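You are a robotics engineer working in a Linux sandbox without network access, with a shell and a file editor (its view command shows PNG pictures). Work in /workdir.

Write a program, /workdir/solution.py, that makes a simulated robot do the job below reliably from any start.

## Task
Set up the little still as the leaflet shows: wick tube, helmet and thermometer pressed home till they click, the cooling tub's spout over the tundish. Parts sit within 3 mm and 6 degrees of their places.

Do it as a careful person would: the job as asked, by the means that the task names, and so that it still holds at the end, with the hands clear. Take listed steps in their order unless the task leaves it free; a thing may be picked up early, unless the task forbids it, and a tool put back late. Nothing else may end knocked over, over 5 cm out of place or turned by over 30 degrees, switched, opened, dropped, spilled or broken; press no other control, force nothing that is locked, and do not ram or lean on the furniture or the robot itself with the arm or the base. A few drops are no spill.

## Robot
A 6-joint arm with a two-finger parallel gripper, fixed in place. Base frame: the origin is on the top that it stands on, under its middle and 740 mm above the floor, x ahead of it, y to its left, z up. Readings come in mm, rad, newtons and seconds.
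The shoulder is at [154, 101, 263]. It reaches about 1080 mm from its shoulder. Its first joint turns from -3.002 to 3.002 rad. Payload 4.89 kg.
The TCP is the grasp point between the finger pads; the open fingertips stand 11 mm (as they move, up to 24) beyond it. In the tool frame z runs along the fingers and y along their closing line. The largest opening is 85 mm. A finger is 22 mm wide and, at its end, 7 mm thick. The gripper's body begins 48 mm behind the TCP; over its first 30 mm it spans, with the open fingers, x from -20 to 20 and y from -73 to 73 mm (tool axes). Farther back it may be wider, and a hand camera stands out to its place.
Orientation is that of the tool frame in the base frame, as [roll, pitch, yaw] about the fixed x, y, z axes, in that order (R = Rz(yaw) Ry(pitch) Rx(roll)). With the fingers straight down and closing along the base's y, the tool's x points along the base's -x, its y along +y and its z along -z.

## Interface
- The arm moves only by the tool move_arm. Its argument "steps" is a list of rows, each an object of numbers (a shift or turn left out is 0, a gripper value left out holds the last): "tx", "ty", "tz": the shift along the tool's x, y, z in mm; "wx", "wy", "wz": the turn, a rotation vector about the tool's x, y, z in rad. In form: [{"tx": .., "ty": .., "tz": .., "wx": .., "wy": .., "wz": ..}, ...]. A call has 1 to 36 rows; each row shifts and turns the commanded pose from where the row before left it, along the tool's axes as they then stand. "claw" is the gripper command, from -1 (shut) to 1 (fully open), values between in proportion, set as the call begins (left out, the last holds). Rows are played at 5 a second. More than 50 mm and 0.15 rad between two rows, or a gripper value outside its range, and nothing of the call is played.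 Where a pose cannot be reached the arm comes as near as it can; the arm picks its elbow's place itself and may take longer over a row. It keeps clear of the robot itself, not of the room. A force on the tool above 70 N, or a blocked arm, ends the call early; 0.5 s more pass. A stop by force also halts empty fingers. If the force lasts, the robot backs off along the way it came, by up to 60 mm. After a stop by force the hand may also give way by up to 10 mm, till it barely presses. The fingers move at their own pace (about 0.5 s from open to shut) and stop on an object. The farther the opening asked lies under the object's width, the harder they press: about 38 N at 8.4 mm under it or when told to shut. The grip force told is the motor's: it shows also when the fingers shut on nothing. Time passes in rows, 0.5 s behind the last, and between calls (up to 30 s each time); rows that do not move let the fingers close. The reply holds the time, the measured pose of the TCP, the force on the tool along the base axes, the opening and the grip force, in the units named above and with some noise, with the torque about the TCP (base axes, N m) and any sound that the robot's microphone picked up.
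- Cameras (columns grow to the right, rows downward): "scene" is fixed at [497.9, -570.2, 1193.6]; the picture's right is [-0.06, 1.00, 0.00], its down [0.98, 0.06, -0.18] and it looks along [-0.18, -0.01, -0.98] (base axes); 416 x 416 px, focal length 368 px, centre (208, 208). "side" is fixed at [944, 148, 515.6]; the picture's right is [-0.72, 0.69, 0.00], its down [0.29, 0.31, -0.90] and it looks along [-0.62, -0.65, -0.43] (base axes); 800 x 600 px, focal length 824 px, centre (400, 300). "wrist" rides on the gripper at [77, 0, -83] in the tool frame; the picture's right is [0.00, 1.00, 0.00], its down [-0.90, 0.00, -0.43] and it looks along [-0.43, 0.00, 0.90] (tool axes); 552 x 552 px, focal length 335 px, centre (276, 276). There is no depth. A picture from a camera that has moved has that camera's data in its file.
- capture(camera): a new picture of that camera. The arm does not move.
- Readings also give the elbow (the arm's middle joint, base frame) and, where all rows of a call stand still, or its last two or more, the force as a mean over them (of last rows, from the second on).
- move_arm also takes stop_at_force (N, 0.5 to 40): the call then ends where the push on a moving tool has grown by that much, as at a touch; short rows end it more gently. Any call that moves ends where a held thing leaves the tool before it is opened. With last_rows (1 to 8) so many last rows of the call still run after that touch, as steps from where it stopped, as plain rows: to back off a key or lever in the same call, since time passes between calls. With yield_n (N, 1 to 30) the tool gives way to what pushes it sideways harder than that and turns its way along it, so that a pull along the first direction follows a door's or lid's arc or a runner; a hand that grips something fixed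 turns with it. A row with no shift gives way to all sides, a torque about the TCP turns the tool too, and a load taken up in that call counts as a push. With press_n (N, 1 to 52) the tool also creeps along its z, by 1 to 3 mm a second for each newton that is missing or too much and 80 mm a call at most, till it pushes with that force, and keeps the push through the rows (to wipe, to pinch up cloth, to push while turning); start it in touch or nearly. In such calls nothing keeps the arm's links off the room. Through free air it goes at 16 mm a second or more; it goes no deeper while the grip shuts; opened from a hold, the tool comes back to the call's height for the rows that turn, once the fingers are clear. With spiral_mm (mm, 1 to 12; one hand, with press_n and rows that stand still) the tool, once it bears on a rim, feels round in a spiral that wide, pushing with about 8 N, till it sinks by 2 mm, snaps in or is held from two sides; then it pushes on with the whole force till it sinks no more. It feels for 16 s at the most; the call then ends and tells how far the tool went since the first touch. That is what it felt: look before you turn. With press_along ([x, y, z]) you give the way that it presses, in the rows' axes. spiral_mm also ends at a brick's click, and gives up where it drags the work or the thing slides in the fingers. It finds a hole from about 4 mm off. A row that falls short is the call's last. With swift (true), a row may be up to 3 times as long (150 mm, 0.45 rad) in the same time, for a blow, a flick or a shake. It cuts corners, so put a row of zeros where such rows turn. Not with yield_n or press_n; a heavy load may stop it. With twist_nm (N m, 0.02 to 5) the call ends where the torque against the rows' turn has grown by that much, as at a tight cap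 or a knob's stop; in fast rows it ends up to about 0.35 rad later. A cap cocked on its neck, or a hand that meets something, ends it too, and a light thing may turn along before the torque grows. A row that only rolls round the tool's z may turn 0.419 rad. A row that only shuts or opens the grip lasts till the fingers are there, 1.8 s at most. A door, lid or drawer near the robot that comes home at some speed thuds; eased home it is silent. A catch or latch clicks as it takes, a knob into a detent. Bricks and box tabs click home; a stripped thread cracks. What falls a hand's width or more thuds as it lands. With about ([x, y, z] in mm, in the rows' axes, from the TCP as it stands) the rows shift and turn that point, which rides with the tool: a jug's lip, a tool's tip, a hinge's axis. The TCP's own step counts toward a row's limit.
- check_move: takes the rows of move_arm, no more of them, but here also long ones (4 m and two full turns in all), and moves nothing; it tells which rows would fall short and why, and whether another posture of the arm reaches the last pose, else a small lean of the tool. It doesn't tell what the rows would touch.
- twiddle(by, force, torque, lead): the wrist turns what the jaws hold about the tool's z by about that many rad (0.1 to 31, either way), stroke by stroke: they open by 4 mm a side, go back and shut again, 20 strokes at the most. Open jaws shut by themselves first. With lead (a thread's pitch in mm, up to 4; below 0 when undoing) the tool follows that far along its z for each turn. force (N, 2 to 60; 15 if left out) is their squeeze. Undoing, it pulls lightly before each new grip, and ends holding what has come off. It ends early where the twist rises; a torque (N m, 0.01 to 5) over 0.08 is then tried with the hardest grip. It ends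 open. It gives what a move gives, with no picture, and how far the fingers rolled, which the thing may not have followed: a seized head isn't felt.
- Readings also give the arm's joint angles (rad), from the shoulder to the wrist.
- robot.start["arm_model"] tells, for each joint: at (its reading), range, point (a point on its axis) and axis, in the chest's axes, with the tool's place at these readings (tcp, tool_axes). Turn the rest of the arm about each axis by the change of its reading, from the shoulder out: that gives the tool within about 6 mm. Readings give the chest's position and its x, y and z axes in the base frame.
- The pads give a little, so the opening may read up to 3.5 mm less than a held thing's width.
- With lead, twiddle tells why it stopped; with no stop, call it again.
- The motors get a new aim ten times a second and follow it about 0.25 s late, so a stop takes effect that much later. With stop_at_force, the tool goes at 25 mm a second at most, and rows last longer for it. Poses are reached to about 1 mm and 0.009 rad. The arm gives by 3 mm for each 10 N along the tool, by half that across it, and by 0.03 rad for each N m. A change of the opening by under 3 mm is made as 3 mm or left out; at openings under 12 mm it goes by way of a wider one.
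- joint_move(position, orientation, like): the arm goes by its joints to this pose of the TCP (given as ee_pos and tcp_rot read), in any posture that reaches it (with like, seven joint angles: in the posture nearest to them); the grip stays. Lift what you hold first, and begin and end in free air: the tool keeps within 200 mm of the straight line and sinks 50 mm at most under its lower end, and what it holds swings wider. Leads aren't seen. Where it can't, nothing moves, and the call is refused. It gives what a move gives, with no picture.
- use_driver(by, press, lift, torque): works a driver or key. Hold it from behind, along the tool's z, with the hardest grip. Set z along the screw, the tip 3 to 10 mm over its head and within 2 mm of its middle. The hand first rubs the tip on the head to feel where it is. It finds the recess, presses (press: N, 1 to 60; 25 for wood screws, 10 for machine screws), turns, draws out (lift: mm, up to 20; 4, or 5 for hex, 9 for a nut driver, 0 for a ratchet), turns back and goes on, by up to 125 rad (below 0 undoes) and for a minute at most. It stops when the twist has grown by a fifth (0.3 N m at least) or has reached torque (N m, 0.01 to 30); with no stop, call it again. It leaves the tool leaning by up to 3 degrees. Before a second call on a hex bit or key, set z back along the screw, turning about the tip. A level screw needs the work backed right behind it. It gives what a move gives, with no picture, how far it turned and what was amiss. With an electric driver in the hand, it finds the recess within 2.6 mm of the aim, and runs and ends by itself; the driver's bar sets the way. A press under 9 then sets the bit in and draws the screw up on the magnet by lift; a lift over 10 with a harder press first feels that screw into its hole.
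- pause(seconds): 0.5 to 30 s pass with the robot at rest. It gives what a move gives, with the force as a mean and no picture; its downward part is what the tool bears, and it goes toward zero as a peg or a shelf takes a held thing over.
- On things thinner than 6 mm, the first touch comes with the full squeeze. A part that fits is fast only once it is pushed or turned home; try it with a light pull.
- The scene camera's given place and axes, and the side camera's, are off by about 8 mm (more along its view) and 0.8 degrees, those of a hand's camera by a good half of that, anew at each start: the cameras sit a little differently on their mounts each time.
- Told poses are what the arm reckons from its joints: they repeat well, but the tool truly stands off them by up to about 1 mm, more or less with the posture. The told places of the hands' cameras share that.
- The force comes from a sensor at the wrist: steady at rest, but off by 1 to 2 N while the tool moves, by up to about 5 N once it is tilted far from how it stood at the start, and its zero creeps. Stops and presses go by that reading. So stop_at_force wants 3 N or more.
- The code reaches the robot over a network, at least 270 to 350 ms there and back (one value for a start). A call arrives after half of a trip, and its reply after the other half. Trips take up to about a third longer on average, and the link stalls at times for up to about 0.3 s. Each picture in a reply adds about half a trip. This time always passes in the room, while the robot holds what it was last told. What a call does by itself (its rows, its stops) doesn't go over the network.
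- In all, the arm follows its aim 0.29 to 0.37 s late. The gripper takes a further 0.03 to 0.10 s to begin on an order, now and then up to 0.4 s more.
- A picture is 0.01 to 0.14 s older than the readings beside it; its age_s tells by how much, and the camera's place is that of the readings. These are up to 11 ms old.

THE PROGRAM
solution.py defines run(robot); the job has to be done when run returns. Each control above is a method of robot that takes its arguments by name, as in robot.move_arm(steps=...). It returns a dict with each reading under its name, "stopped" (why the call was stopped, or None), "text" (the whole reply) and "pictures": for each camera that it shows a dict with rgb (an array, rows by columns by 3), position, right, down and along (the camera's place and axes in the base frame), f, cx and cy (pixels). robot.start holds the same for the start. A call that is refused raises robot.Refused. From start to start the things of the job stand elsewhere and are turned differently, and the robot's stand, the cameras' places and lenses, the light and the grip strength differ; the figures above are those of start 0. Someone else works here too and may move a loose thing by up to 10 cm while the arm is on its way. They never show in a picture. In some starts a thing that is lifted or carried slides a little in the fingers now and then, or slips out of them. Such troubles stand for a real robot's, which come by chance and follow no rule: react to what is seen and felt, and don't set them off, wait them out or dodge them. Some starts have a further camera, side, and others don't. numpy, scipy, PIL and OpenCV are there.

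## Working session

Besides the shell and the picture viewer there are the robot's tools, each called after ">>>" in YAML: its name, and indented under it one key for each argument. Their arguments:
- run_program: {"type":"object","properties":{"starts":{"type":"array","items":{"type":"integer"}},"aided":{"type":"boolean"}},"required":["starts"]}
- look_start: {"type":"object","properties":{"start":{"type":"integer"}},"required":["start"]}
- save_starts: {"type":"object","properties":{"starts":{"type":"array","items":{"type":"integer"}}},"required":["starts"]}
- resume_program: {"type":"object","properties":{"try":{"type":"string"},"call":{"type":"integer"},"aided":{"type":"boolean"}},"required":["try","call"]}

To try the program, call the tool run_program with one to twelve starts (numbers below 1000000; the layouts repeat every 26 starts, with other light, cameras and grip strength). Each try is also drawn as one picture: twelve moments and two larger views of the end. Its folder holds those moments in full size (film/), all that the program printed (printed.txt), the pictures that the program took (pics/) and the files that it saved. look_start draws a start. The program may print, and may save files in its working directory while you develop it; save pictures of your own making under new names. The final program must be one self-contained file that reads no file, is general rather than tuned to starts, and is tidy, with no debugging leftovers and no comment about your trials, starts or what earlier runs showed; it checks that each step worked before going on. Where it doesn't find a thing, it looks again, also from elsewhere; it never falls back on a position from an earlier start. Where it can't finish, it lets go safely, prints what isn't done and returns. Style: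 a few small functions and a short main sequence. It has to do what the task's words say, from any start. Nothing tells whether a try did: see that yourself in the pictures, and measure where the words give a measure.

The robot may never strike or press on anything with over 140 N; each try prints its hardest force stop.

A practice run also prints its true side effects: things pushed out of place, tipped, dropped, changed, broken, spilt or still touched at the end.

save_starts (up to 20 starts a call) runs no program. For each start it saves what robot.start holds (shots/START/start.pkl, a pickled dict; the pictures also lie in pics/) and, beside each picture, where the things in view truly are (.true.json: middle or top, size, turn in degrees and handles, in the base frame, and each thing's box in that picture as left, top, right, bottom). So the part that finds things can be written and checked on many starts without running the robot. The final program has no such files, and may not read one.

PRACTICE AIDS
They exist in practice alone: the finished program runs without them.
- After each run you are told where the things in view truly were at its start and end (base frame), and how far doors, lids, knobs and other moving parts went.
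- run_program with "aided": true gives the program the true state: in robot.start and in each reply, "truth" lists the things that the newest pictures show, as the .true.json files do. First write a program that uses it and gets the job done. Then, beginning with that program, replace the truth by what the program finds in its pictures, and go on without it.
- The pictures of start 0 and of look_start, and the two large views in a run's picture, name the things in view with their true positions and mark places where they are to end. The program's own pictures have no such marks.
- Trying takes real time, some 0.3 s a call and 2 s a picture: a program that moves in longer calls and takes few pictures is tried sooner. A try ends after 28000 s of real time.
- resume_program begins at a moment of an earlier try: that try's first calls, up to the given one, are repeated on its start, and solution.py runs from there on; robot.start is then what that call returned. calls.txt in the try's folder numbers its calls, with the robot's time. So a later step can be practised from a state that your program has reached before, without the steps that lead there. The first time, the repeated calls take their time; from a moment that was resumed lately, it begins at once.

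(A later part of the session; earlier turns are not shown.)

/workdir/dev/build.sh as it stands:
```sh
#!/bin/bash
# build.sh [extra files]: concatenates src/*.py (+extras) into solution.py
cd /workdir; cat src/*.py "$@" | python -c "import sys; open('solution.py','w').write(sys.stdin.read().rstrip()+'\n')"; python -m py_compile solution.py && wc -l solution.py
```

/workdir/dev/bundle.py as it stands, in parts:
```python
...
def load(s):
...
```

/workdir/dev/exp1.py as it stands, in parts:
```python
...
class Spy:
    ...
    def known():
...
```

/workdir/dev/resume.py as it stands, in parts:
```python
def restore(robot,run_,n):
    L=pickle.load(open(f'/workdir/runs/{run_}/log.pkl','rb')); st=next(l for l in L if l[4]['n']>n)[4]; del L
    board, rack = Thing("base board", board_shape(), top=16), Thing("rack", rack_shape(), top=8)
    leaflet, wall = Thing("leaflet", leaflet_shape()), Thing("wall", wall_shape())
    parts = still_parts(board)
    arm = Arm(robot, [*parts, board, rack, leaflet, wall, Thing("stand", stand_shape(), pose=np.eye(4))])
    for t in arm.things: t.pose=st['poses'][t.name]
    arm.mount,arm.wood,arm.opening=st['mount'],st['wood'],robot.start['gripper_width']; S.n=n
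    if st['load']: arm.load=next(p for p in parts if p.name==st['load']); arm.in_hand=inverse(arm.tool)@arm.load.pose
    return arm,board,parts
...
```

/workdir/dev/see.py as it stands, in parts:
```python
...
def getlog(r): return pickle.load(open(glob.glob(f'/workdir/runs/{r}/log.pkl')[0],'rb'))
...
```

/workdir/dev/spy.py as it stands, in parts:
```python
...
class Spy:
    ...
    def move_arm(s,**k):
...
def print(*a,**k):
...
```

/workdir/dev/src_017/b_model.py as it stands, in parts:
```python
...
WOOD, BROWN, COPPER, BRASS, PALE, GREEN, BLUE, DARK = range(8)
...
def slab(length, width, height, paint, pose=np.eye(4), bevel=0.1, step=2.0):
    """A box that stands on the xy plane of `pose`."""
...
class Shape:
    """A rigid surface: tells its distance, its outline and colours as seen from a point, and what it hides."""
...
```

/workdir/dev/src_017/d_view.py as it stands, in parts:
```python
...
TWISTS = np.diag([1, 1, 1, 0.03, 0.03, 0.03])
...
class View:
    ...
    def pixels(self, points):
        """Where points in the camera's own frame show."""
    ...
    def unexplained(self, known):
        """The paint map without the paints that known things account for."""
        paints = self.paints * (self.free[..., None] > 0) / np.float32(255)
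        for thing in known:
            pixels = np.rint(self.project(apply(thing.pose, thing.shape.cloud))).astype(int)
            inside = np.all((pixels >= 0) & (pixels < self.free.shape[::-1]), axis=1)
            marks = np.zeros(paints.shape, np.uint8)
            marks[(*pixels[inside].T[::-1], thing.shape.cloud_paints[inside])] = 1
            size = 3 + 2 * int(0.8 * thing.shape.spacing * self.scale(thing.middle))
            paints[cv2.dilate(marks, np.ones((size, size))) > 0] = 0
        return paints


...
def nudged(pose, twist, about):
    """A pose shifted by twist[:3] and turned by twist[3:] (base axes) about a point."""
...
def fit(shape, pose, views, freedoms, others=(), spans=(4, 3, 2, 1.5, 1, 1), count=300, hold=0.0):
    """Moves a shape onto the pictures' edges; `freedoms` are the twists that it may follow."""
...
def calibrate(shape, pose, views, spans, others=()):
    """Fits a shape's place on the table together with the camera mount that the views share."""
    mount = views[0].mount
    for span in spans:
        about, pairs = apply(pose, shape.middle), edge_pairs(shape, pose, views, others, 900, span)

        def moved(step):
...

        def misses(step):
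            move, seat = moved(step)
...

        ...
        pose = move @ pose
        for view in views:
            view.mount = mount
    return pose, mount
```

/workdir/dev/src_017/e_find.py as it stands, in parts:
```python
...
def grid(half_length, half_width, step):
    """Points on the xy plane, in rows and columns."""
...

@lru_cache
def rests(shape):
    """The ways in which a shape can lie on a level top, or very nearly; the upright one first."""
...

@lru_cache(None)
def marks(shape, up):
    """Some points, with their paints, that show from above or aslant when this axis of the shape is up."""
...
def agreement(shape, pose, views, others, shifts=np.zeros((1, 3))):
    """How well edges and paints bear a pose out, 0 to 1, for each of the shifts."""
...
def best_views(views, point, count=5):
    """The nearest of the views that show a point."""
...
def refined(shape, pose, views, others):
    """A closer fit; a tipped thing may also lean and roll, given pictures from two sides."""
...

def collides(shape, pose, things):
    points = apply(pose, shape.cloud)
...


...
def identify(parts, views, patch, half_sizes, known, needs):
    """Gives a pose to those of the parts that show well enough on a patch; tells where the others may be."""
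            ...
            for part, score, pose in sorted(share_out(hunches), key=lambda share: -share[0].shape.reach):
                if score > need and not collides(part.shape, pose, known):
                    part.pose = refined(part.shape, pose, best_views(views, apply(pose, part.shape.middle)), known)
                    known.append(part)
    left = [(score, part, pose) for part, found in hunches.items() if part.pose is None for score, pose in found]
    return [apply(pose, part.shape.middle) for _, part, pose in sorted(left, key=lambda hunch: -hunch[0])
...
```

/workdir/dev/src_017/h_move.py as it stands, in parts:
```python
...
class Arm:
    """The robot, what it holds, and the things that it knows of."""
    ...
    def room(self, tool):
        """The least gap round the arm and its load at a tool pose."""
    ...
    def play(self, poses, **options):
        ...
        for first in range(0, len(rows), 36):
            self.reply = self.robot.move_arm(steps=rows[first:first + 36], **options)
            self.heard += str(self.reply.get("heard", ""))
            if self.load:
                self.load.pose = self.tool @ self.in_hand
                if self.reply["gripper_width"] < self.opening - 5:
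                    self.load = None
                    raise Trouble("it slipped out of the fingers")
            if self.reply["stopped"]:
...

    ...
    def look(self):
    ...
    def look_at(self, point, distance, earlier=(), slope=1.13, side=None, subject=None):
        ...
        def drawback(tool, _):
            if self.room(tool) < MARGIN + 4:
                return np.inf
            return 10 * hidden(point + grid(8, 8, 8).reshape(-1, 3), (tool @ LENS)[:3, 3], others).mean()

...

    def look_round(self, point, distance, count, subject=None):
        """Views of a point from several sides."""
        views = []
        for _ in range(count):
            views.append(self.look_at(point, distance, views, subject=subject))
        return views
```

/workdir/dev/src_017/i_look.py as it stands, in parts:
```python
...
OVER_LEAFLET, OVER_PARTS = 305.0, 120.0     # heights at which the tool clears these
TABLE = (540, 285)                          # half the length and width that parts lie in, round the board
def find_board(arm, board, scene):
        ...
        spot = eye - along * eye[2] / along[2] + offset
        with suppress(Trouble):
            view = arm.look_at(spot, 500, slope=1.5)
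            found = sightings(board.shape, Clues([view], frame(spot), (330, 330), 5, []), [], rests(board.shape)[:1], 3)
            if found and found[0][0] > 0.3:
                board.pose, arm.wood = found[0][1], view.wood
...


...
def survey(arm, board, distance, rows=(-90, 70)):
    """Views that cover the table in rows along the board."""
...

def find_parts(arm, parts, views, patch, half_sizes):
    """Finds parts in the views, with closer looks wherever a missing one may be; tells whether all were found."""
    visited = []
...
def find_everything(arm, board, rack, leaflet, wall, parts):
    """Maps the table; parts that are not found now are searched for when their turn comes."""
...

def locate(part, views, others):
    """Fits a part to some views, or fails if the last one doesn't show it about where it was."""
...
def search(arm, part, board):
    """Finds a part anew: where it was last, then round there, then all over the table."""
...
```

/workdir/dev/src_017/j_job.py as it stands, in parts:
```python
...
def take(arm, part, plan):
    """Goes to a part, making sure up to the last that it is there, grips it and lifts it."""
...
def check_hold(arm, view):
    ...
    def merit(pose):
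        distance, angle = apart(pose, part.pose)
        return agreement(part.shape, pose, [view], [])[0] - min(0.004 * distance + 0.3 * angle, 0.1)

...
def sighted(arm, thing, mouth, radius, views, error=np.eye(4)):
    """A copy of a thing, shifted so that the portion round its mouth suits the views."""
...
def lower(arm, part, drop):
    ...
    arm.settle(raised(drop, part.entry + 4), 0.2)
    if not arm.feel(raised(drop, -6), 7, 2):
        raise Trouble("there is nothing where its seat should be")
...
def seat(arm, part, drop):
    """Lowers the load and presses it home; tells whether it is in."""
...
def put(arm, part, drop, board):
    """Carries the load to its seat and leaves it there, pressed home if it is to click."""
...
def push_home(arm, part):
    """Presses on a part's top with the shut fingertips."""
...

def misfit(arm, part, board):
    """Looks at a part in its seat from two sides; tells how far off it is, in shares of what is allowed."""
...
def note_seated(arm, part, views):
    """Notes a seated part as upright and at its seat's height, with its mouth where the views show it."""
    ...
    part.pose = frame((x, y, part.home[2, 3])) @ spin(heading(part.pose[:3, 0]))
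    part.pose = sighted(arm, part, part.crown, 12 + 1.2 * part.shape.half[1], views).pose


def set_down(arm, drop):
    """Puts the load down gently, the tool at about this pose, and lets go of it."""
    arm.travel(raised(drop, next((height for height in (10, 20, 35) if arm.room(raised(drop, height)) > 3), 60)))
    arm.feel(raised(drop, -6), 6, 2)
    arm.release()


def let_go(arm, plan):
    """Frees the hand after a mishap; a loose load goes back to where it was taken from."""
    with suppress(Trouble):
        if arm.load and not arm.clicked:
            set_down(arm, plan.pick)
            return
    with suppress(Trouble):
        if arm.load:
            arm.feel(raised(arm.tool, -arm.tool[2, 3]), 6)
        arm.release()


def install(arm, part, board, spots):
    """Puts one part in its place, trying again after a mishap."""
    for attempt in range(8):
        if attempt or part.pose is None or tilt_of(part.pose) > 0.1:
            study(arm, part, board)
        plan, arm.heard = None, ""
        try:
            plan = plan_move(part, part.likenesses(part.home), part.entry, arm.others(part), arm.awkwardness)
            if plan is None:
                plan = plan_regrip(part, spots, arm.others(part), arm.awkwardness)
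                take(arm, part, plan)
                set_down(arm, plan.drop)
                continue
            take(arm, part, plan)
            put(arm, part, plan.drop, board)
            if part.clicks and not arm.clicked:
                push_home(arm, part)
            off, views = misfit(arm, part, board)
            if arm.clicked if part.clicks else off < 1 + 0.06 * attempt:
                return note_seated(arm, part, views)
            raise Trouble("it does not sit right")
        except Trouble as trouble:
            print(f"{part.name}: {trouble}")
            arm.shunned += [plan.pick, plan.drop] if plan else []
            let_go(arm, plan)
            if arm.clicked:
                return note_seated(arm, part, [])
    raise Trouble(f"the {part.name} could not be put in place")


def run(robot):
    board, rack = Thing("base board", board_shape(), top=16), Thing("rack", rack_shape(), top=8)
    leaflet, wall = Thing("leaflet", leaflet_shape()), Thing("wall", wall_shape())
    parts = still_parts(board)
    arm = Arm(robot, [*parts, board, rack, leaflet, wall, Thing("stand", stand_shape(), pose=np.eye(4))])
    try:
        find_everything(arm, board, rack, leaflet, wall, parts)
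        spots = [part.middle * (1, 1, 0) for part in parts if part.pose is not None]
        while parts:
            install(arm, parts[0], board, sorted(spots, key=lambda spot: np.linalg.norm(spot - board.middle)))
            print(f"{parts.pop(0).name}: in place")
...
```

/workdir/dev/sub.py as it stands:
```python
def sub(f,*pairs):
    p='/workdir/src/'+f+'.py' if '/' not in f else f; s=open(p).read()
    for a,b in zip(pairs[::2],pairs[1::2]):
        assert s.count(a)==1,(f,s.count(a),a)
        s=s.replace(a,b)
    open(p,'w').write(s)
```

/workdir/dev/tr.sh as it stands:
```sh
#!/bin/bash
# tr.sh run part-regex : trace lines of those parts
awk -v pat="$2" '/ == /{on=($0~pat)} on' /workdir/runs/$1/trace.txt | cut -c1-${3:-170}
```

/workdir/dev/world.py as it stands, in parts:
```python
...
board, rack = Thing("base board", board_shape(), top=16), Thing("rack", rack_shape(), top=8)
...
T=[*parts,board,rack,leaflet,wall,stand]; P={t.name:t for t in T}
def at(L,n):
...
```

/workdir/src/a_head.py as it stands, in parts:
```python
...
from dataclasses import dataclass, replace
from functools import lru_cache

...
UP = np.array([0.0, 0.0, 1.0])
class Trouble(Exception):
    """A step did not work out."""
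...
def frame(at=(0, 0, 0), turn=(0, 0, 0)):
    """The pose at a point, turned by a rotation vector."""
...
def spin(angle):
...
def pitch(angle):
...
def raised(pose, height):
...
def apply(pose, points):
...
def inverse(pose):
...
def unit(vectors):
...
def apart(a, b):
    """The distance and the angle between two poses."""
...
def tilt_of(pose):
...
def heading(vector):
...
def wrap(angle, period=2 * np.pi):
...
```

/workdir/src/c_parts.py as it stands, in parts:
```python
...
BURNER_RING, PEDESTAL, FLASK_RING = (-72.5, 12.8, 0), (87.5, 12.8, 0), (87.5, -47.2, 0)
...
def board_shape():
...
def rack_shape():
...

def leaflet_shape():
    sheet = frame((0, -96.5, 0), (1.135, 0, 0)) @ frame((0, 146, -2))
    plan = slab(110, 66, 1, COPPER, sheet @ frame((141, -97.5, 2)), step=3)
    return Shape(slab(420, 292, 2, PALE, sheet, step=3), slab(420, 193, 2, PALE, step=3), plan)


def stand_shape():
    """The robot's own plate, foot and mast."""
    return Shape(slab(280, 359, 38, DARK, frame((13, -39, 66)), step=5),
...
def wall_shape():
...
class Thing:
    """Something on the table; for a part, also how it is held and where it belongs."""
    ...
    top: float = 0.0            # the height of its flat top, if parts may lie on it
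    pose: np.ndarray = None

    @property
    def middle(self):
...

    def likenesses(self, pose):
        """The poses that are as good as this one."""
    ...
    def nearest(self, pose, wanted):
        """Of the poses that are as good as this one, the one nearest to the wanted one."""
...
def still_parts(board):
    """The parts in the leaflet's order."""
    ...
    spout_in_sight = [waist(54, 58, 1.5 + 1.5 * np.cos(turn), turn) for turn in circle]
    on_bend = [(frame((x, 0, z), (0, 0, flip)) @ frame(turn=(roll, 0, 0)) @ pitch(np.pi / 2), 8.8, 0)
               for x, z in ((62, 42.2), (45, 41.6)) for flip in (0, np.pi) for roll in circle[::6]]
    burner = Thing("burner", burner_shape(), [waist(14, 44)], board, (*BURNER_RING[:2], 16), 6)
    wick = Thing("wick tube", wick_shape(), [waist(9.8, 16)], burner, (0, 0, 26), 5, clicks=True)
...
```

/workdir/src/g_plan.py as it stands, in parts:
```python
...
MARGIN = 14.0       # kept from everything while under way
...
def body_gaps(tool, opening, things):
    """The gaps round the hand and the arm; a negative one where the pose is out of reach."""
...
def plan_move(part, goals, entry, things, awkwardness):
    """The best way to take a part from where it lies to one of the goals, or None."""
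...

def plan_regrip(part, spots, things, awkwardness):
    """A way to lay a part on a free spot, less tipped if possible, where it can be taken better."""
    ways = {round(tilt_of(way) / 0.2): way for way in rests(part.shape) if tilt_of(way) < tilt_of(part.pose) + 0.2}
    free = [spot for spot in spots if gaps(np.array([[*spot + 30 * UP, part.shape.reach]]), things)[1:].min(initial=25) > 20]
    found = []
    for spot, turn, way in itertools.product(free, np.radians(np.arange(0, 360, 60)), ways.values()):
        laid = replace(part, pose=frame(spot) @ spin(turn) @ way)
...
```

View /workdir/view/see.png

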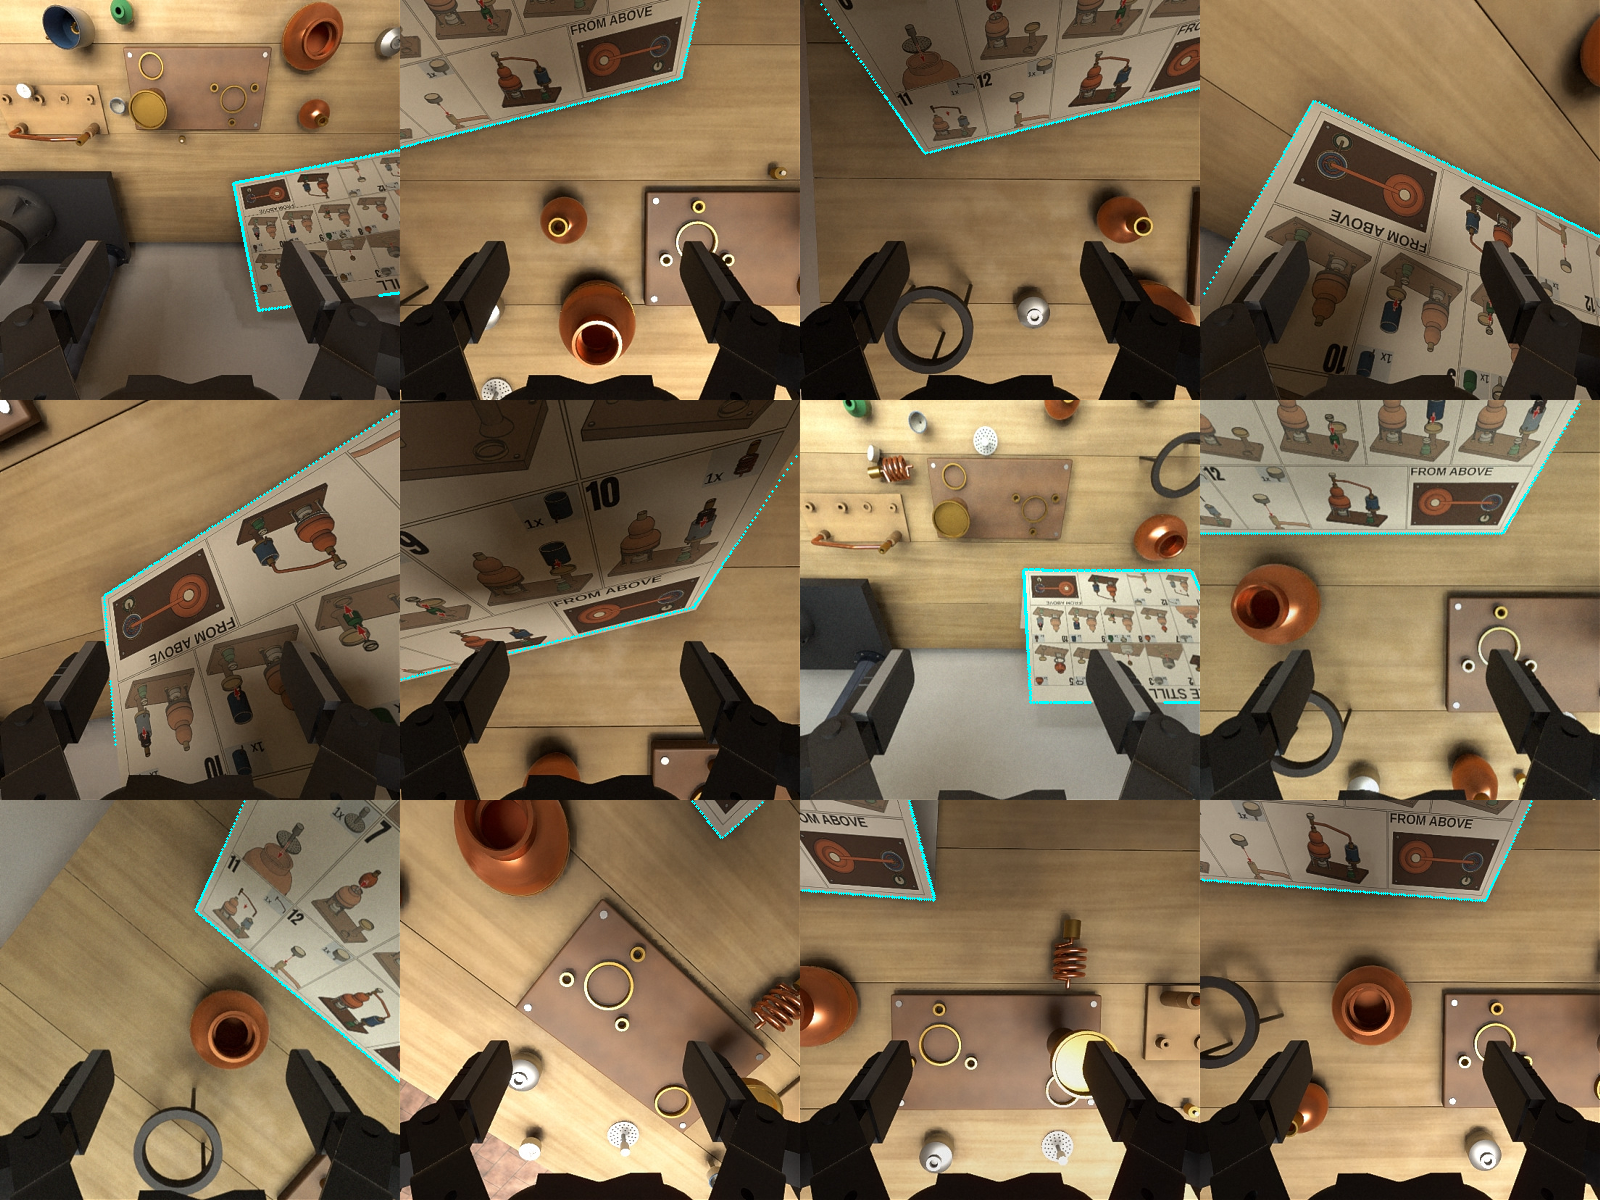

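```bash
cd /workdir && export OMP_NUM_THREADS=1 OPENBLAS_NUM_THREADS=1 && python - <<'E'
exec(open('dev/sub.py').read())
def between(f,a,b):
    s=open('src/'+f+'.py').read(); i=s.index(a); return s[i:s.index(b,i)] if b else s[i:]
sub('c_parts',between('c_parts','def leaflet_shape','def stand_shape'),'''def leaflet_shape():
    sheet = frame((0, -96.5, 0), (1.083, 0, 0)) @ frame((0, 151, -3))
    plan = slab(110, 66, 1, COPPER, sheet @ frame((141, -101.5, 3)), step=3)
    prop = slab(390, 256, 3, PALE, frame((0, 68, 127), (1.77, 0, 0)), step=3)
    return Shape(slab(420, 302, 3, PALE, sheet, step=3), slab(420, 193, 2, PALE, step=3), plan, prop)


''',
'''    pose: np.ndarray = None

''','''    printed: bool = False       # whether it shows pictures in every paint
    pose: np.ndarray = None
    fell_at: np.ndarray = None  # where it left the fingers, as long as it has not been found again
    seated: bool = False
    tries: int = 0

''',
'''    on_bend = [(frame((x, 0, z), (0, 0, flip)) @ frame(turn=(roll, 0, 0)) @ pitch(np.pi / 2), 8.8, 0)
               for x, z in ((62, 42.2), (45, 41.6)) for flip in (0, np.pi) for roll in circle[::6]]
''','''    on_bend = [(frame((x, 0, z), (0, slope, 0)) @ spin(flip) @ frame(turn=(roll, 0, 0)) @ pitch(np.pi / 2), 8.8, drawback)
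               for x, z, slope, drawback in ((62, 42.2, 0, 0), (44, 41.5, -0.07, 0.3), (80, 38.3, 0.217, 0.5))
               for flip in (0, np.pi) for roll in circle[::6] if x != 62 or abs(np.sin(roll)) < 0.5]
''')
sub('d_view','''            marks[(*pixels[inside].T[::-1], thing.shape.cloud_paints[inside])] = 1
''','''            marks[(*pixels[inside].T[::-1], slice(None) if thing.printed else thing.shape.cloud_paints[inside])] = 1
''')
sub('e_find',between('e_find','@lru_cache\ndef rests','@lru_cache(None)\ndef marks'),'''def sag(shape, down, cone):
    """Of the directions round `down`, the one that brings a lying shape's weight lowest, and by how much."""
    downs = unit(down + cone * np.vstack([np.zeros(3), np.random.default_rng(0).uniform(-1, 1, (400, 3))]))
    heights = np.max((shape.hull - shape.centroid) @ downs.T, axis=0)
    return downs[heights.argmin()], heights[0] - heights.min()


@lru_cache
def rests(shape):
    """The ways in which a shape can lie on a level top, or very nearly; the upright one first."""
    found, tilts = [-UP], np.radians(np.arange(12, 193, 2))
    for roll in np.radians(np.arange(0, 1 if shape.round else 360, 30)):
        downs = apply(spin(roll), np.c_[np.sin(tilts), 0 * tilts, -np.cos(tilts)])
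        heights = np.max((shape.hull - shape.centroid) @ downs.T, axis=0) + 0.1 * shape.reach * tilts
        for down in downs[3:-3][(heights == ndimage.minimum_filter1d(heights, 7))[3:-3]]:
            down = sag(shape, down, 0.04)[0]
            if sag(shape, down, 0.13)[1] < 0.9 and np.max(np.dot(found, down)) < 0.995:
                found.append(down)
    poses = [pitch(np.arccos(-down[2])) @ spin(-heading(down) * (down[2] > -1)) for down in found]
    return [frame(-apply(pose, shape.middle) * (1, 1, 0) - UP * apply(pose, shape.hull)[:, 2].min()) @ pose for pose in poses]


def headings(shape, rest):
    """The turns about the vertical that are worth telling apart."""
    if shape.round and abs(rest[2, 2]) > 0.99:
        return [0.0]
    return np.radians(np.arange(0, 360, 6 if shape.reach > 80 or (shape.reach > 50 and rest[2, 2] == 1) else 15))


''',
'''def collides(''','''def jogged(shape, pose, views, others, vigour=1.0):
    """The best of many fits from jogged poses: a thing may lean on another, and a coil fits in many false ways."""
    def merit(trial):
        return agreement(shape, trial, views, others)[0] + 0.02 * min(apply(trial, shape.hull)[:, 2].min() + 1, 0)

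    chance, best = np.random.default_rng(0), merit(pose) + 0.05
    for size in np.linspace(vigour, 0.3, int(80 * vigour)):
        twist = size * chance.normal(size=6) * np.repeat((2, 5 / shape.reach), 3)
        trial = nudged(pose @ spin(chance.choice((0, 2)) * chance.normal()), twist, apply(pose, shape.middle))
        trial = fit(shape, trial, views, TWISTS, others, (4, 3, 2, 1.5, 1), 250, (3, 3, 10, 1, 1, 1))
        score = merit(trial)
        if score > best:
            pose, best = trial, score
    return pose


def collides(''',
'''                if score > need and not collides(part.shape, pose, known):
                    part.pose = refined(part.shape, pose, best_views(views, apply(pose, part.shape.middle)), known)
                    known.append(part)
''','''                near = best_views(views, apply(pose, part.shape.middle))
                if score > need / 2:
                    pose = refined(part.shape, pose, near, known)
                    pose = jogged(part.shape, pose, near, known) if score < 0.5 and len(near) > 1 else pose
                if agreement(part.shape, pose, near, known)[0] > need and not collides(part.shape, pose, known):
                    part.pose = pose
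                    known.append(part)
''')
sub('j_job','Thing("leaflet", leaflet_shape())','Thing("leaflet", leaflet_shape(), printed=True)')
for f in ('dev/world.py','dev/resume.py'): sub(f,'Thing("leaflet", leaflet_shape())','Thing("leaflet", leaflet_shape(), printed=True)')
E
cat > /tmp/t.py <<'E'
exec(open('/workdir/dev/world.py').read())
for q in parts: print(q.name,[(round(np.degrees(tilt_of(r))),round(sag(q.shape,-r[2,:3],.13)[1],1)) for r in rests(q.shape)])
print(rests(P['swan neck'].shape)[0], rests(board.shape)[0])
E
python /tmp/t.py
```

```text
burner [(0, 0.0), (90, 0.0), (139, 0.0), (180, 0.0)]
wick tube [(0, 0.0), (49, 0.0), (90, 0.0), (141, 0.0), (180, 0.0)]
trivet [(0, 0.0), (82, 0.6), (180, 0.0), (69, 0.0), (82, 0.7), (89, 0.0), (82, 0.7), (69, 0.0), (83, 0.5), (89, 0.0), (82, 0.7), (69, 0.0), (83, 0.8), (89, 0.0)]
boiler [(0, 0.0), (73, 0.7), (121, 0.0), (180, 0.0)]
sieve [(0, 0.0), (120, 0.0), (180, 0.0)]
helmet [(0, 0.0), (71, 0.6), (84, 0.5), (105, 0.6), (116, 0.0), (180, 0.0)]
flask [(0, 0.0), (90, 0.0), (180, 0.0)]
tundish [(0, 0.0), (62, 0.0), (180, 0.0)]
tub [(0, 0.0), (121, 0.1), (180, 0.0), (90, 0.1), (90, 0.1), (90, 0.1), (90, 0.0), (90, 0.0), (90, 0.1), (90, 0.1)]
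worm [(0, 0.5), (90, 0.1), (180, 0.0), (90, 0.1), (90, 0.3), (90, 0.2), (90, 0.2), (90, 0.1), (90, 0.1), (90, 0.1), (90, 0.3), (90, 0.2), (90, 0.3), (90, 0.1)]
swan neck [(0, 12.6), (168, 0.1), (165, 0.3), (155, 0.4), (90, 0.0), (84, 0.8), (90, 0.0), (154, 0.2), (165, 0.3)]
thermometer [(0, 0.1), (48, 0.0), (90, 0.0), (180, 0.0)]
[[  1.    0.    0.  -78.4]
 [  0.    1.    0.    0. ]
 [  0.    0.    1.   31.1]
 [  0.    0.    0.    1. ]] [[1. 0. 0. 0.]
 [0. 1. 0. 0.]
 [0. 0. 1. 0.]
 [0. 0. 0. 1.]]
```

```bash
cd /workdir && export OMP_NUM_THREADS=1 OPENBLAS_NUM_THREADS=1 && python - <<'E'
exec(open('dev/sub.py').read())
sub('e_find','[1] < 0.9 and','[1] < 1.4 and')
E
python /tmp/t.py | head -12; cat dev/f3.py
```

```text
burner [(0, 0.0), (90, 0.0), (139, 0.0), (180, 0.0)]
wick tube [(0, 0.0), (49, 0.0), (90, 0.0), (141, 0.0), (180, 0.0)]
trivet [(0, 0.0), (82, 0.6), (180, 0.0), (69, 0.0), (82, 0.7), (89, 0.0), (82, 0.7), (69, 0.0), (83, 0.5), (89, 0.0), (82, 0.7), (69, 0.0), (83, 0.8), (89, 0.0)]
boiler [(0, 0.0), (73, 0.7), (98, 1.1), (121, 0.0), (180, 0.0)]
sieve [(0, 0.0), (120, 0.0), (180, 0.0)]
helmet [(0, 0.0), (71, 0.6), (84, 0.5), (105, 0.6), (116, 0.0), (180, 0.0)]
flask [(0, 0.0), (90, 0.0), (180, 0.0)]
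tundish [(0, 0.0), (62, 0.0), (180, 0.0)]
tub [(0, 0.0), (121, 0.1), (180, 0.0), (92, 1.1), (90, 0.1), (90, 0.1), (90, 0.1), (90, 0.0), (90, 0.0), (90, 0.1), (90, 0.1), (92, 1.3)]
worm [(0, 0.5), (37, 1.1), (90, 0.1), (180, 0.0), (39, 1.4), (90, 0.1), (39, 1.2), (90, 0.3), (41, 1.3), (90, 0.2), (43, 1.2), (90, 0.2), (45, 1.2), (90, 0.1), (47, 1.1), (90, 0.1), (47, 1.1), (90, 0.1), (49, 1.1), (90, 0.3), (90, 0.2), (51, 1.1), (90, 0.3), (90, 0.1)]
swan neck [(0, 12.6), (168, 0.1), (165, 0.3), (155, 0.4), (90, 0.0), (23, 0.9), (84, 0.8), (90, 0.0), (154, 0.2), (165, 0.3)]
thermometer [(0, 0.1), (48, 0.0), (90, 0.0), (180, 0.0)]
exec(open('/workdir/dev/f1.py').read().split("if __name__")[0])
def truth_err(p,n,T):
    t=T[tname(n)]
    if t['tilt']: 
        return np.linalg.norm(p.middle-t['centre']),np.degrees(tilt_of(p.pose))-t['tilt'],0
    P=truepose(n,t); return np.linalg.norm(p.pose[:3,3]-P[:3,3]),np.degrees(tilt_of(p.pose)),0 if p.fold==ROUND else np.degrees(wrap(heading(p.pose[:3,0])-heading(P[:3,0]),2*np.pi/p.fold))
if __name__=='__main__':
  for s in map(int,sys.argv[1:]):
    T,L,V,B=setup(s); W=[v for v,l in zip(V,L) if l[0] in('high','cal','survey')]; t0=time.time()
    for p in parts: p.pose=None
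    H=identify(parts,W,B,(540,285),[board,rack,leaf,stand]); out=[]
    for p,n in zip(parts,NAMES):
        if p.pose is None: out.append(f"{n} MISSING {[round(np.linalg.norm(h-T[tname(n)]['centre'])) for h in H[p][:12:2]]}"); continue
        e=truth_err(p,n,T)
        if e[0]>2.5 or abs(e[1])>3 or abs(e[2])>2.5 or p.score<.42: out.append(f"{n} {p.score:.2f} {np.round(e,1)}")
    print(s,round(time.time()-t0),' | '.join(out),flush=True)
```

```bash
cd /workdir && export OMP_NUM_THREADS=1 OPENBLAS_NUM_THREADS=1 && python - <<'E'
import re,glob,collections
D=collections.defaultdict(list)
for f in sorted(glob.glob('runs/017*/trace.txt')):
    part=''
    for l in open(f):
        if ' == ' in l: part=l.split()[2]
        m=re.search(r'misfit (\S+) score (\S+) d .* tilt (\S+)/(\d+)',l)
        if m: D[part].append(f"{m[1]}({m[2]} {m[3]}/{m[4]})")
for k,v in D.items(): print(k,*v)
E
cat > dev/final.py <<'E'
# final.py run-glob : last true state of every part against its place (needs an aided spy run)
exec(open('/workdir/dev/world.py').read())
Z=dict(burner=32,tube=52,trivet=51,boiler=116,sieve=149,helmet=177,flask=38,tundish=62,tub=126,worm=138,pipe=206.5,thermometer=252)
for d in sorted(glob.glob(f'/workdir/runs/{sys.argv[1]}')):
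    try: L=getlog(d.split('/')[-1])
    except Exception: print(d,'no log'); continue
    at(L,L[-1][4]['n']); t={x['name'].split()[-1]:x for l in L for x in l[3] or []}; out=[]
    for p in parts:
        k={'wick tube':'tube','swan neck':'pipe'}.get(p.name,p.name); x=t.get(k)
        if not x: out.append(k+' ?'); continue
        loc=apply(inverse(board.pose),x['centre']); ref=np.array(BURNER_RING if k not in('flask','tundish','tub','worm','pipe') else FLASK_RING if k in('flask','tundish') else PEDESTAL,float)
        if k=='tub': ref=ref+(0,-17,0)
        if k=='pipe': ref=np.add(BURNER_RING,(78.4,0,0))
        e=loc-ref-(0,0,Z[k]); y=np.degrees(wrap(np.radians(x['yaw'])-heading(board.pose[:3,0]))) if k=='tub' else 0
        if np.hypot(*e[:2])>2.2 or abs(e[2])>1.2 or x['tilt']>2 or abs(y)>2: out.append(f"{k} {e} t{x['tilt']} y{y:.0f}")
    print(d.split('/')[-1],L[-1][4]['n'],' | '.join(out))
E
python dev/final.py '017*'
```

```text
burner 0.14(0.64 0.3/0) 0.15(0.71 0.2/0) 0.13(0.73 0.1/0) 0.36(0.65 0.4/0) 0.11(0.60 0.4/0) 0.10(0.68 0.2/0) 0.16(0.65 0.2/0)
wick 0.34(0.61 1.0/0) 0.19(0.76 0.8/0) 0.17(0.79 0.7/0) 0.18(0.61 0.6/0) 0.17(0.78 0.2/0) 0.27(0.79 0.4/0) 0.46(0.56 1.8/0)
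trivet 0.24(0.46 0.6/0) 0.12(0.53 0.1/0) 0.14(0.51 0.6/0) 0.15(0.53 0.5/0) 0.24(0.51 0.2/0) 0.21(0.52 0.8/0) 0.20(0.54 0.7/0)
boiler 0.38(0.67 0.3/0) 0.14(0.67 0.2/0) 0.25(0.67 0.3/0) 0.20(0.68 0.3/0) 0.29(0.67 0.4/0) 0.16(0.72 0.2/0) 0.27(0.70 0.1/0)
sieve 0.16(0.56 0.6/0) 0.35(0.55 0.3/0) 0.23(0.63 0.6/0) 0.24(0.57 0.2/0) 0.11(0.57 0.2/0) 0.17(0.60 0.7/0) 0.11(0.65 0.3/0)
helmet 0.27(0.63 1.1/0) 0.07(0.63 0.3/0) 0.12(0.64 0.5/0) 0.08(0.63 0.2/0) 0.08(0.64 0.3/0) 0.26(0.65 0.8/0) 0.13(0.67 0.5/0)
flask 0.08(0.77 0.2/0) 0.19(0.73 0.2/0) 0.14(0.81 0.1/0) 0.25(0.83 0.2/0) 0.08(0.78 0.3/0) 0.29(0.77 0.2/0) 0.07(0.81 0.2/0)
tundish 0.19(0.67 0.8/1) 0.18(0.67 0.5/0) 0.36(0.67 0.2/0) 0.31(0.67 0.5/0) 0.36(0.66 0.9/0) 0.35(0.68 0.2/1) 0.92(0.62 3.7/1)
tub 0.25(0.65 0.5/0) 0.35(0.62 0.5/0) 0.23(0.61 0.5/0) 0.27(0.63 0.6/0) 0.23(0.61 0.3/0) 0.28(0.63 0.6/0) 0.27(0.68 0.3/0)
worm 0.12(0.39 0.4/0) 0.51(0.35 2.1/0) 0.17(0.37 0.7/0) 0.88(0.33 3.5/4) 0.22(0.35 0.5/0) 0.59(0.32 2.4/0) 0.23(0.43 0.2/0)
swan 0.29(0.59 0.9/0) 0.14(0.62 0.1/0) 0.35(0.55 0.2/0) 0.19(0.53 0.8/0) 0.22(0.71 0.8/0) 0.11(0.72 0.3/0)
thermometer 0.41(0.69 1.5/2) 1.55(0.65 6.2/0) 0.19(0.83 0.8/1) 1.05(0.74 4.2/1) 2.98(0.72 12.0/4) 1.59(0.65 6.4/1)
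017_start23 558 burner [1.9 1.2 0. ] t0 y0 | tube [1.9 1.2 0. ] t0 y0 | thermometer [0.9 2.2 0. ] t2 y0
017_start29 568 
017_start4 570 pipe [ 3.3 -0.3  0.5] t0 y0 | thermometer [ 2.7 -0.2  0. ] t1 y0
017_start40 793 
017_start45 616 thermometer [-0.7  1.2  0. ] t4 y0
017_start48 523 
017_start8 626 pipe [ 228.8  144.1 -200.5] t90 y0 | thermometer [  93.2   74.2 -243. ] t47 y0
```

```bash
cd /workdir && export OMP_NUM_THREADS=1 OPENBLAS_NUM_THREADS=1 && sed -e 's/if np.hypot(\*e\[:2\])>2.2.*: out.append(.*/out.append(f"{k[:4]} {e[0]:.1f},{e[1]:.1f}")/' dev/final.py > /tmp/f.py && python /tmp/f.py '017*'; dev/tr.sh 017_start4 "swan|therm" 200
```

```text
017_start23 558 burn 1.9,1.2 | tube 1.9,1.2 | triv 0.9,0.2 | boil 0.9,1.2 | siev 0.9,1.2 | helm 0.9,1.2 | flas 0.5,0.0 | tund 0.5,0.0 | tub -0.2,-1.0 | worm -0.1,-1.0 | pipe 1.5,0.6 | ther 0.9,2.2
017_start29 568 burn 1.0,0.5 | tube 1.0,0.5 | triv 1.0,0.5 | boil 1.0,0.5 | siev 1.0,-0.5 | helm 1.0,0.5 | flas 0.9,1.3 | tund 0.9,1.3 | tub 1.0,-0.7 | worm 1.0,-1.7 | pipe 1.6,0.4 | ther 1.0,0.5
017_start4 570 burn 0.7,-0.2 | tube 0.7,-0.2 | triv 0.7,-0.2 | boil 1.7,-0.2 | siev 1.7,-1.2 | helm 1.7,-0.2 | flas 0.7,-1.3 | tund 0.7,-1.3 | tub 0.7,-0.3 | worm 1.7,-0.3 | pipe 3.3,-0.3 | ther 2.7,-0.2
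017_start40 793 burn 0.2,0.6 | tube 0.2,0.6 | triv 0.2,-0.4 | boil -0.8,-1.4 | siev -0.8,-1.4 | helm -0.8,-1.4 | flas 0.0,-1.0 | tund -1.0,-1.0 | tub 0.2,-1.0 | worm 0.2,-1.0 | pipe -0.2,-1.7 | ther -0.8,-1.4
017_start45 616 burn 0.3,1.2 | tube 0.3,1.2 | triv -0.7,1.2 | boil -0.7,1.2 | siev -0.7,1.2 | helm -0.7,1.2 | flas -0.9,-0.5 | tund -0.9,-0.5 | tub 0.3,1.5 | worm -0.7,0.5 | pipe -0.1,0.8 | ther -0.7,1.2
017_start48 523 burn -1.8,-0.7 | tube -1.8,-0.7 | triv -0.8,0.3 | boil 1.2,-0.7 | siev 0.2,0.3 | helm 1.2,-0.7 | flas -1.0,-1.1 | tund -1.0,-1.1 | tub -0.9,-0.1 | worm 0.2,-0.1 | pipe 1.8,-0.9 | ther 0.2,-0.7
017_start8 626 burn 1.2,0.2 | tube 1.2,0.2 | triv 0.2,-0.8 | boil 1.2,-0.8 | siev 1.2,-0.8 | helm 1.2,-0.8 | flas 0.2,0.2 | tund 0.2,0.2 | tub -0.8,-0.8 | worm -0.8,-0.8 | pipe 228.8,144.1 | ther 93.2,74.2
#492 == swan neck 1039.9
#492   plan_move cost 1.6 w 8.8 lift 35 lean 15/15 at [ 230.  -222.3   95. ]
#495   locate 0.86 moved [ 0.1 -0.1  0. ] err [-0.  -1.4 -0.7] tilt 0.0/0 yaw 0.0
#501   locate 0.85 moved [-0.3  0.1  0. ] err [-0.4 -1.3 -0.7] tilt 0.0/0 yaw 0.0
#507   locate 0.80 moved [-0.5  0.6  0. ] err [-0.8 -0.8 -0.7] tilt 0.0/1 yaw -0.0
#508   take width 8.8 F [-0.1 -1.2 -0.9]
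#512   check_hold 0.60 d [ 0.1 -0.1  0.1] [-0.1  0.1  0.1] err [-0.6 -1.4 -0.1] tilt 0.6/1 yaw 0.4
#512   sighted helmet [0.6 0.2] + [0. 0.]
#512   sighted worm [0.6 0.2] + [-0.1 -0.1]
#517   lower True [ 0.2  0.3 -0.4] F [0.  0.  1.6]
#519   press clicked False sank [ 0.  -0.4  0. ] calls 2 F [-0.4  2.3 10.8]
#528   misfit 0.35 score 0.55 d [0.1 0.5 1. ] err [-1.  -2.   0.7] tilt 0.2/0 yaw -0.0
#528   sighted swan neck [0. 0.] + [-0.1 -0.1]
#528 PRINT swan neck: in place
#528 == thermometer 1104.0
#533   locate 0.54 moved [ 0.3  0.3 -0. ] err [-0.2 -1.1  0.7] tilt 48.7/48
#533   study 
#533   plan_move cost 4.9 w 28 lift 14 lean 19/30 at [ 387.8 -268.    32.2]
#536   locate 0.94 moved [-0.1 -0.1  0. ] err [-0.3 -1.2  0.7] tilt 48.7/48
#538   locate 0.94 moved [0.  0.5 0.2] err [-0.2 -0.8  0.9] tilt 48.7/48
#544   locate 0.88 moved [-0.3  0.3  0. ] err [-0.6 -0.4  0.9] tilt 48.7/48
#545   take width 27.5 F [ 0.  -0.4  0.3]
#550   check_hold 0.70 d [-0.2 -0.   0.8] [0.  0.1 0. ] err [-0.9 -1.1  0.1] tilt 0.3/1
#550   sighted swan neck [0.4 0.2] + [0.5 0. ]
#555   lower True [-0.   0.3  6.9] F [0.4 0.2 0.1]
#561    MOVE thermometer:follow<shift<press<seat<put [] wrist_force: [-0.3, -1.3, 14.1] | gripper_width: 27.5 | heard: snap
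#561   press clicked True sank [-0.1 -0.3 -7.6] calls 6 F [ 0.1  0.2 14.3]
#570   misfit 0.19 score 0.83 d [-0.2  0.2  0.5] err [-0.4 -1.2  0.5] tilt 0.8/1
#570   sighted thermometer [0. 0.] + [-0.  -0.1]
#570 PRINT thermometer: in place
#570 END 1183.0 173.826853182
```

```bash
cd /workdir && export OMP_NUM_THREADS=1 OPENBLAS_NUM_THREADS=1 && cat >> dev/sub.py <<'E'
def between(f,a,b=None):
    s=open('/workdir/src/'+f+'.py').read(); i=s.index(a); return s[i:s.index(b,i)] if b else s[i:]
E
python - <<'E'
exec(open('dev/sub.py').read())
sub('c_parts','''    fell_at: np.ndarray = None  # where it left the fingers, as long as it has not been found again
''','''    lost_at: np.ndarray = None  # where it was last, while its pose is not known
''','''    def likenesses(self, pose):''','''    def lose(self):
        self.lost_at, self.pose = self.middle, None

    def likenesses(self, pose):''')
sub('g_plan',between('g_plan','def plan_regrip','    found = []\n    for spot'),'''def plan_regrip(part, spots, things, awkwardness):
    """A way to lay a part on a free spot, less tipped if possible, where it can be taken better."""
    steady = [way for way in rests(part.shape) if tilt_of(way) < tilt_of(part.pose) + 0.2 and sag(part.shape, -way[2, :3], 0.13)[1] < 0.6]
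    ways = {round(tilt_of(way) / 0.2): way for way in sorted(steady, key=lambda way: way[2, :3] @ part.pose[2, :3])}
    free = roomiest(spots, part, things)
''','''def plan_regrip(''','''def roomiest(spots, part, things, count=3):
    """A few spots that lie apart, with much room round them and not far from the part or its seat."""
    rooms = np.min([thing.shape.distance(apply(inverse(thing.pose), spots + 10 * UP)) for thing in things], axis=0) - part.shape.reach
    ways = sum(np.linalg.norm((spots - end)[:, :2], axis=1) for end in (part.middle, part.home[:3, 3]))
    chosen = []
    for k in np.argsort(ways / 10 - np.minimum(rooms, 80)):
        if rooms[k] > 15 and all(np.linalg.norm(spots[k] - spot) > 100 for spot in chosen):
            chosen.append(spots[k])
    return chosen[:count]


def plan_regrip(''')
sub('h_move','''            self.reply = self.robot.move_arm(steps=rows[first:first + 36], **options)
''','''            try:
                self.reply = self.robot.move_arm(steps=rows[first:first + 36], **options)
            except self.robot.Refused as refusal:
                raise Trouble(f"a move was refused: {refusal}") from refusal
''','''                    self.load = None
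                    raise''','''                    self.load.lose()
                    self.load = None
                    raise''','''            if self.room(tool) < MARGIN + 4:
''','''            if self.room(tool) < MARGIN + 4 or body_gaps(tool, 20, self.others()).min() < MARGIN:
''','''    def look_round(self, point, distance, count, subject=None):
        """Views of a point from several sides."""
        views = []
        for _ in range(count):
''','''    def look_round(self, point, distance, count, subject=None, views=()):
        """Views of a point from several sides, added to those that there are."""
        views = list(views)
        while len(views) < count:
''')
sub('i_look',between('i_look','def locate('),'''def matched(part, views, others):
    """The pose that suits the views best, near the one that the part was thought to have."""
    shifts = grid(6, 6, 1).reshape(-1, 3)
    scores = agreement(part.shape, part.pose, views, others, shifts) - 0.015 * np.linalg.norm(shifts, axis=1)
    return refined(part.shape, frame(shifts[scores.argmax()]) @ part.pose, views, others)


def locate(part, views, others):
    """Fits a part to some views, or fails if the last one doesn't show it about where it was."""
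    pose = matched(part, views, others)
    if agreement(part.shape, pose, views[-1:], others)[0] < 0.2:
        raise Trouble("it is not where it was")
    part.pose = pose


def find_in_seat(arm, part):
    """Finds a part that has fallen into its seat, or nearly."""
    views, others = arm.look_round(apply(part.home, part.shape.middle), 170 + part.shape.reach, 3), arm.others()
    pose = jogged(part.shape, part.home, views, others, 3)
    if agreement(part.shape, pose, views, others)[0] > 0.35:
        part.pose = pose


def find_nearby(arm, part):
    """Finds a part on the table round the place where it was last."""
    spot = part.lost_at * (1, 1, 0)
    find_parts(arm, [part], arm.look_round(spot, 300, 3), frame(spot), (200, 200))


def find_anywhere(arm, part, board, distance, rows):
    find_parts(arm, [part], survey(arm, board, distance, rows), board.pose @ frame((0, np.mean(rows), 0)), TABLE)


def search(arm, part, board):
    """Finds a part anew: in its seat if it fell near there, round where it was last, or all over the table."""
    ways = [partial(find_anywhere, board=board, distance=distance, rows=rows)
            for distance, rows in ((330, (-90, 70)), (330, (200, 330)), (280, (-130, 20)))]
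    if part.lost_at is not None:
        over_seat = np.linalg.norm((part.lost_at - apply(part.home, part.shape.middle))[:2]) < 50 + part.shape.reach
        ways = [find_in_seat] * int(over_seat) + [find_nearby] + ways
    arm.floor = OVER_PARTS
    for way in ways:
        with suppress(Trouble):
            if part.pose is None:
                way(arm, part)
    arm.floor = -np.inf
    if part.pose is None:
        raise Trouble(f"the {part.name} is nowhere in sight")


def study(arm, part, board):
    """Finds just how a part lies, by close views from three sides."""
    if part.pose is None:
        search(arm, part, board)
    with suppress(Trouble):
        views, others = arm.look_round(part.middle, 150 + part.shape.reach, 3, part), arm.others(part)
        part.pose = jogged(part.shape, matched(part, views, others), views, others)
        if agreement(part.shape, part.pose, views, others)[0] < 0.27:
            part.lose()
''',
'''def find_parts(arm, parts, views, patch, half_sizes):
    """Finds parts in the views, with closer looks wherever a missing one may be; tells whether all were found."""''','''def find_parts(arm, parts, views, patch, half_sizes):
    """Finds parts in the views, with closer looks wherever a missing one may be."""''',
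'''            with suppress(Trouble):
                identify(missing, arm.look_round(hunch, 225, 3), frame(hunch * (1, 1, 0)), (45, 45), arm.others(), ((0.28, 2),))
    return all(part.pose is not None for part in parts)
''','''            size = 20 + max(part.shape.reach for part in missing)
            with suppress(Trouble):
                identify(missing, arm.look_round(hunch, 190 + size, 3), frame(hunch * (1, 1, 0)), (size, size), arm.others(), ((0.33, 2),))
''')
sub('a_head','from functools import lru_cache','from functools import lru_cache, partial')
sub('j_job','min(0.004 * distance + 0.3 * angle, 0.1)','min(0.02 * distance + 0.6 * angle, 0.12)',
'raised(drop, -6), 7, 2)','raised(drop, -15), 7, 2)','raised(drop, -6), 6, 2)','raised(drop, -15), 6, 2)',
between('j_job','def misfit','    for view in views:\n        view.told'),'''def misfit(arm, part, board, views):
    """Looks at a part in its seat from two sides; tells how far off it is, in shares of what is allowed."""
    others, home = arm.others(part), part.nearest(part.home, part.pose)
    with suppress(Trouble):
        views = arm.look_round(apply(home, part.shape.middle), 140 + part.shape.reach, 2, part, views)
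''',
between('j_job','    part.pose = sighted(arm, part, part.crown','def set_down'),'''    part.pose = sighted(arm, part, part.crown, 12 + 1.2 * part.shape.half[1], views).pose
    part.seated = True


def recheck(arm, parts, board):
    """Looks again at the seated parts that are on top, and notes any that has been knocked out of place."""
    for number, part in reversed(list(enumerate(parts))):
        if part.seated and not part.clicks and not any(
                other.seated and (other.bridges_to is part or np.linalg.norm((other.pose - part.pose)[:2, 3]) < 10)
                for other in parts[number + 1:]):
            noted = part.pose
            off, views = misfit(arm, part, board, [])
            if views and off > (1.4 if part.shape.reach > 35 else 3):
                print(f"{part.name}: it has been knocked out of place")
                part.seated = False
            else:
                part.pose = noted


''',
between('j_job','def install('),'''def install(arm, part, board, spots):
    """One try at putting a part in its place, or at laying it down so that it can be held for that."""
    plan, arm.heard, things = None, "", arm.others(part)
    try:
        plan = plan_move(part, part.likenesses(part.home), part.entry, things, arm.awkwardness)
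        if plan is None:
            plan = plan_regrip(part, spots, things, arm.awkwardness)
            take(arm, part, plan)
            return set_down(arm, plan.drop)
        take(arm, part, plan)
        put(arm, part, plan.drop, board)
        if part.clicks and not arm.clicked:
            push_home(arm, part)
        off, views = misfit(arm, part, board, [arm.look()])
        if not (arm.clicked if part.clicks else off < 1 + 0.05 * part.tries):
            raise Trouble("it does not sit right")
        note_seated(arm, part, views)
    except Trouble as trouble:
        print(f"{part.name}: {trouble}")
        arm.shunned += [plan.pick, plan.drop] if plan else []
        let_go(arm, plan)
        if arm.clicked and part.pose is not None:
            note_seated(arm, part, [])


def assemble(arm, parts, board):
    """Puts the parts in their places in turn, trying again after a mishap."""
    places = [part.middle * (1, 1, 0) for part in parts if part.pose is not None] + [board.pose[:3, 3]]
    spots = np.array([a + share * (b - a) for a, b in itertools.permutations(places, 2) for share in (0, 0.25, 0.5)])
    while part := next((part for part in parts if not part.seated), None):
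        if part.tries == 12:
            raise Trouble(f"the {part.name} could not be put in place")
        if part.tries or part.pose is None or tilt_of(part.pose) > 0.1:
            study(arm, part, board)
        if part.pose is not None:
            install(arm, part, board, spots)
            if part.pose is None:
                search(arm, part, board)
                recheck(arm, parts, board)
            elif part.seated:
                print(f"{part.name}: in place")
        part.tries += 1
        if all(part.seated for part in parts):
            recheck(arm, parts, board)


def run(robot):
    board, rack = Thing("base board", board_shape(), top=16), Thing("rack", rack_shape(), top=8)
    leaflet, wall = Thing("leaflet", leaflet_shape(), printed=True), Thing("wall", wall_shape())
    parts = still_parts(board)
    arm = Arm(robot, [*parts, board, rack, leaflet, wall, Thing("stand", stand_shape(), pose=np.eye(4))])
    try:
        find_everything(arm, board, rack, leaflet, wall, parts)
        assemble(arm, parts, board)
    except Trouble as trouble:
        print(f"Stopped, as {trouble}. Not done: {', '.join(part.name for part in parts if not part.seated)}.")
''')
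E
dev/build.sh
```

```text
1788 solution.py
```

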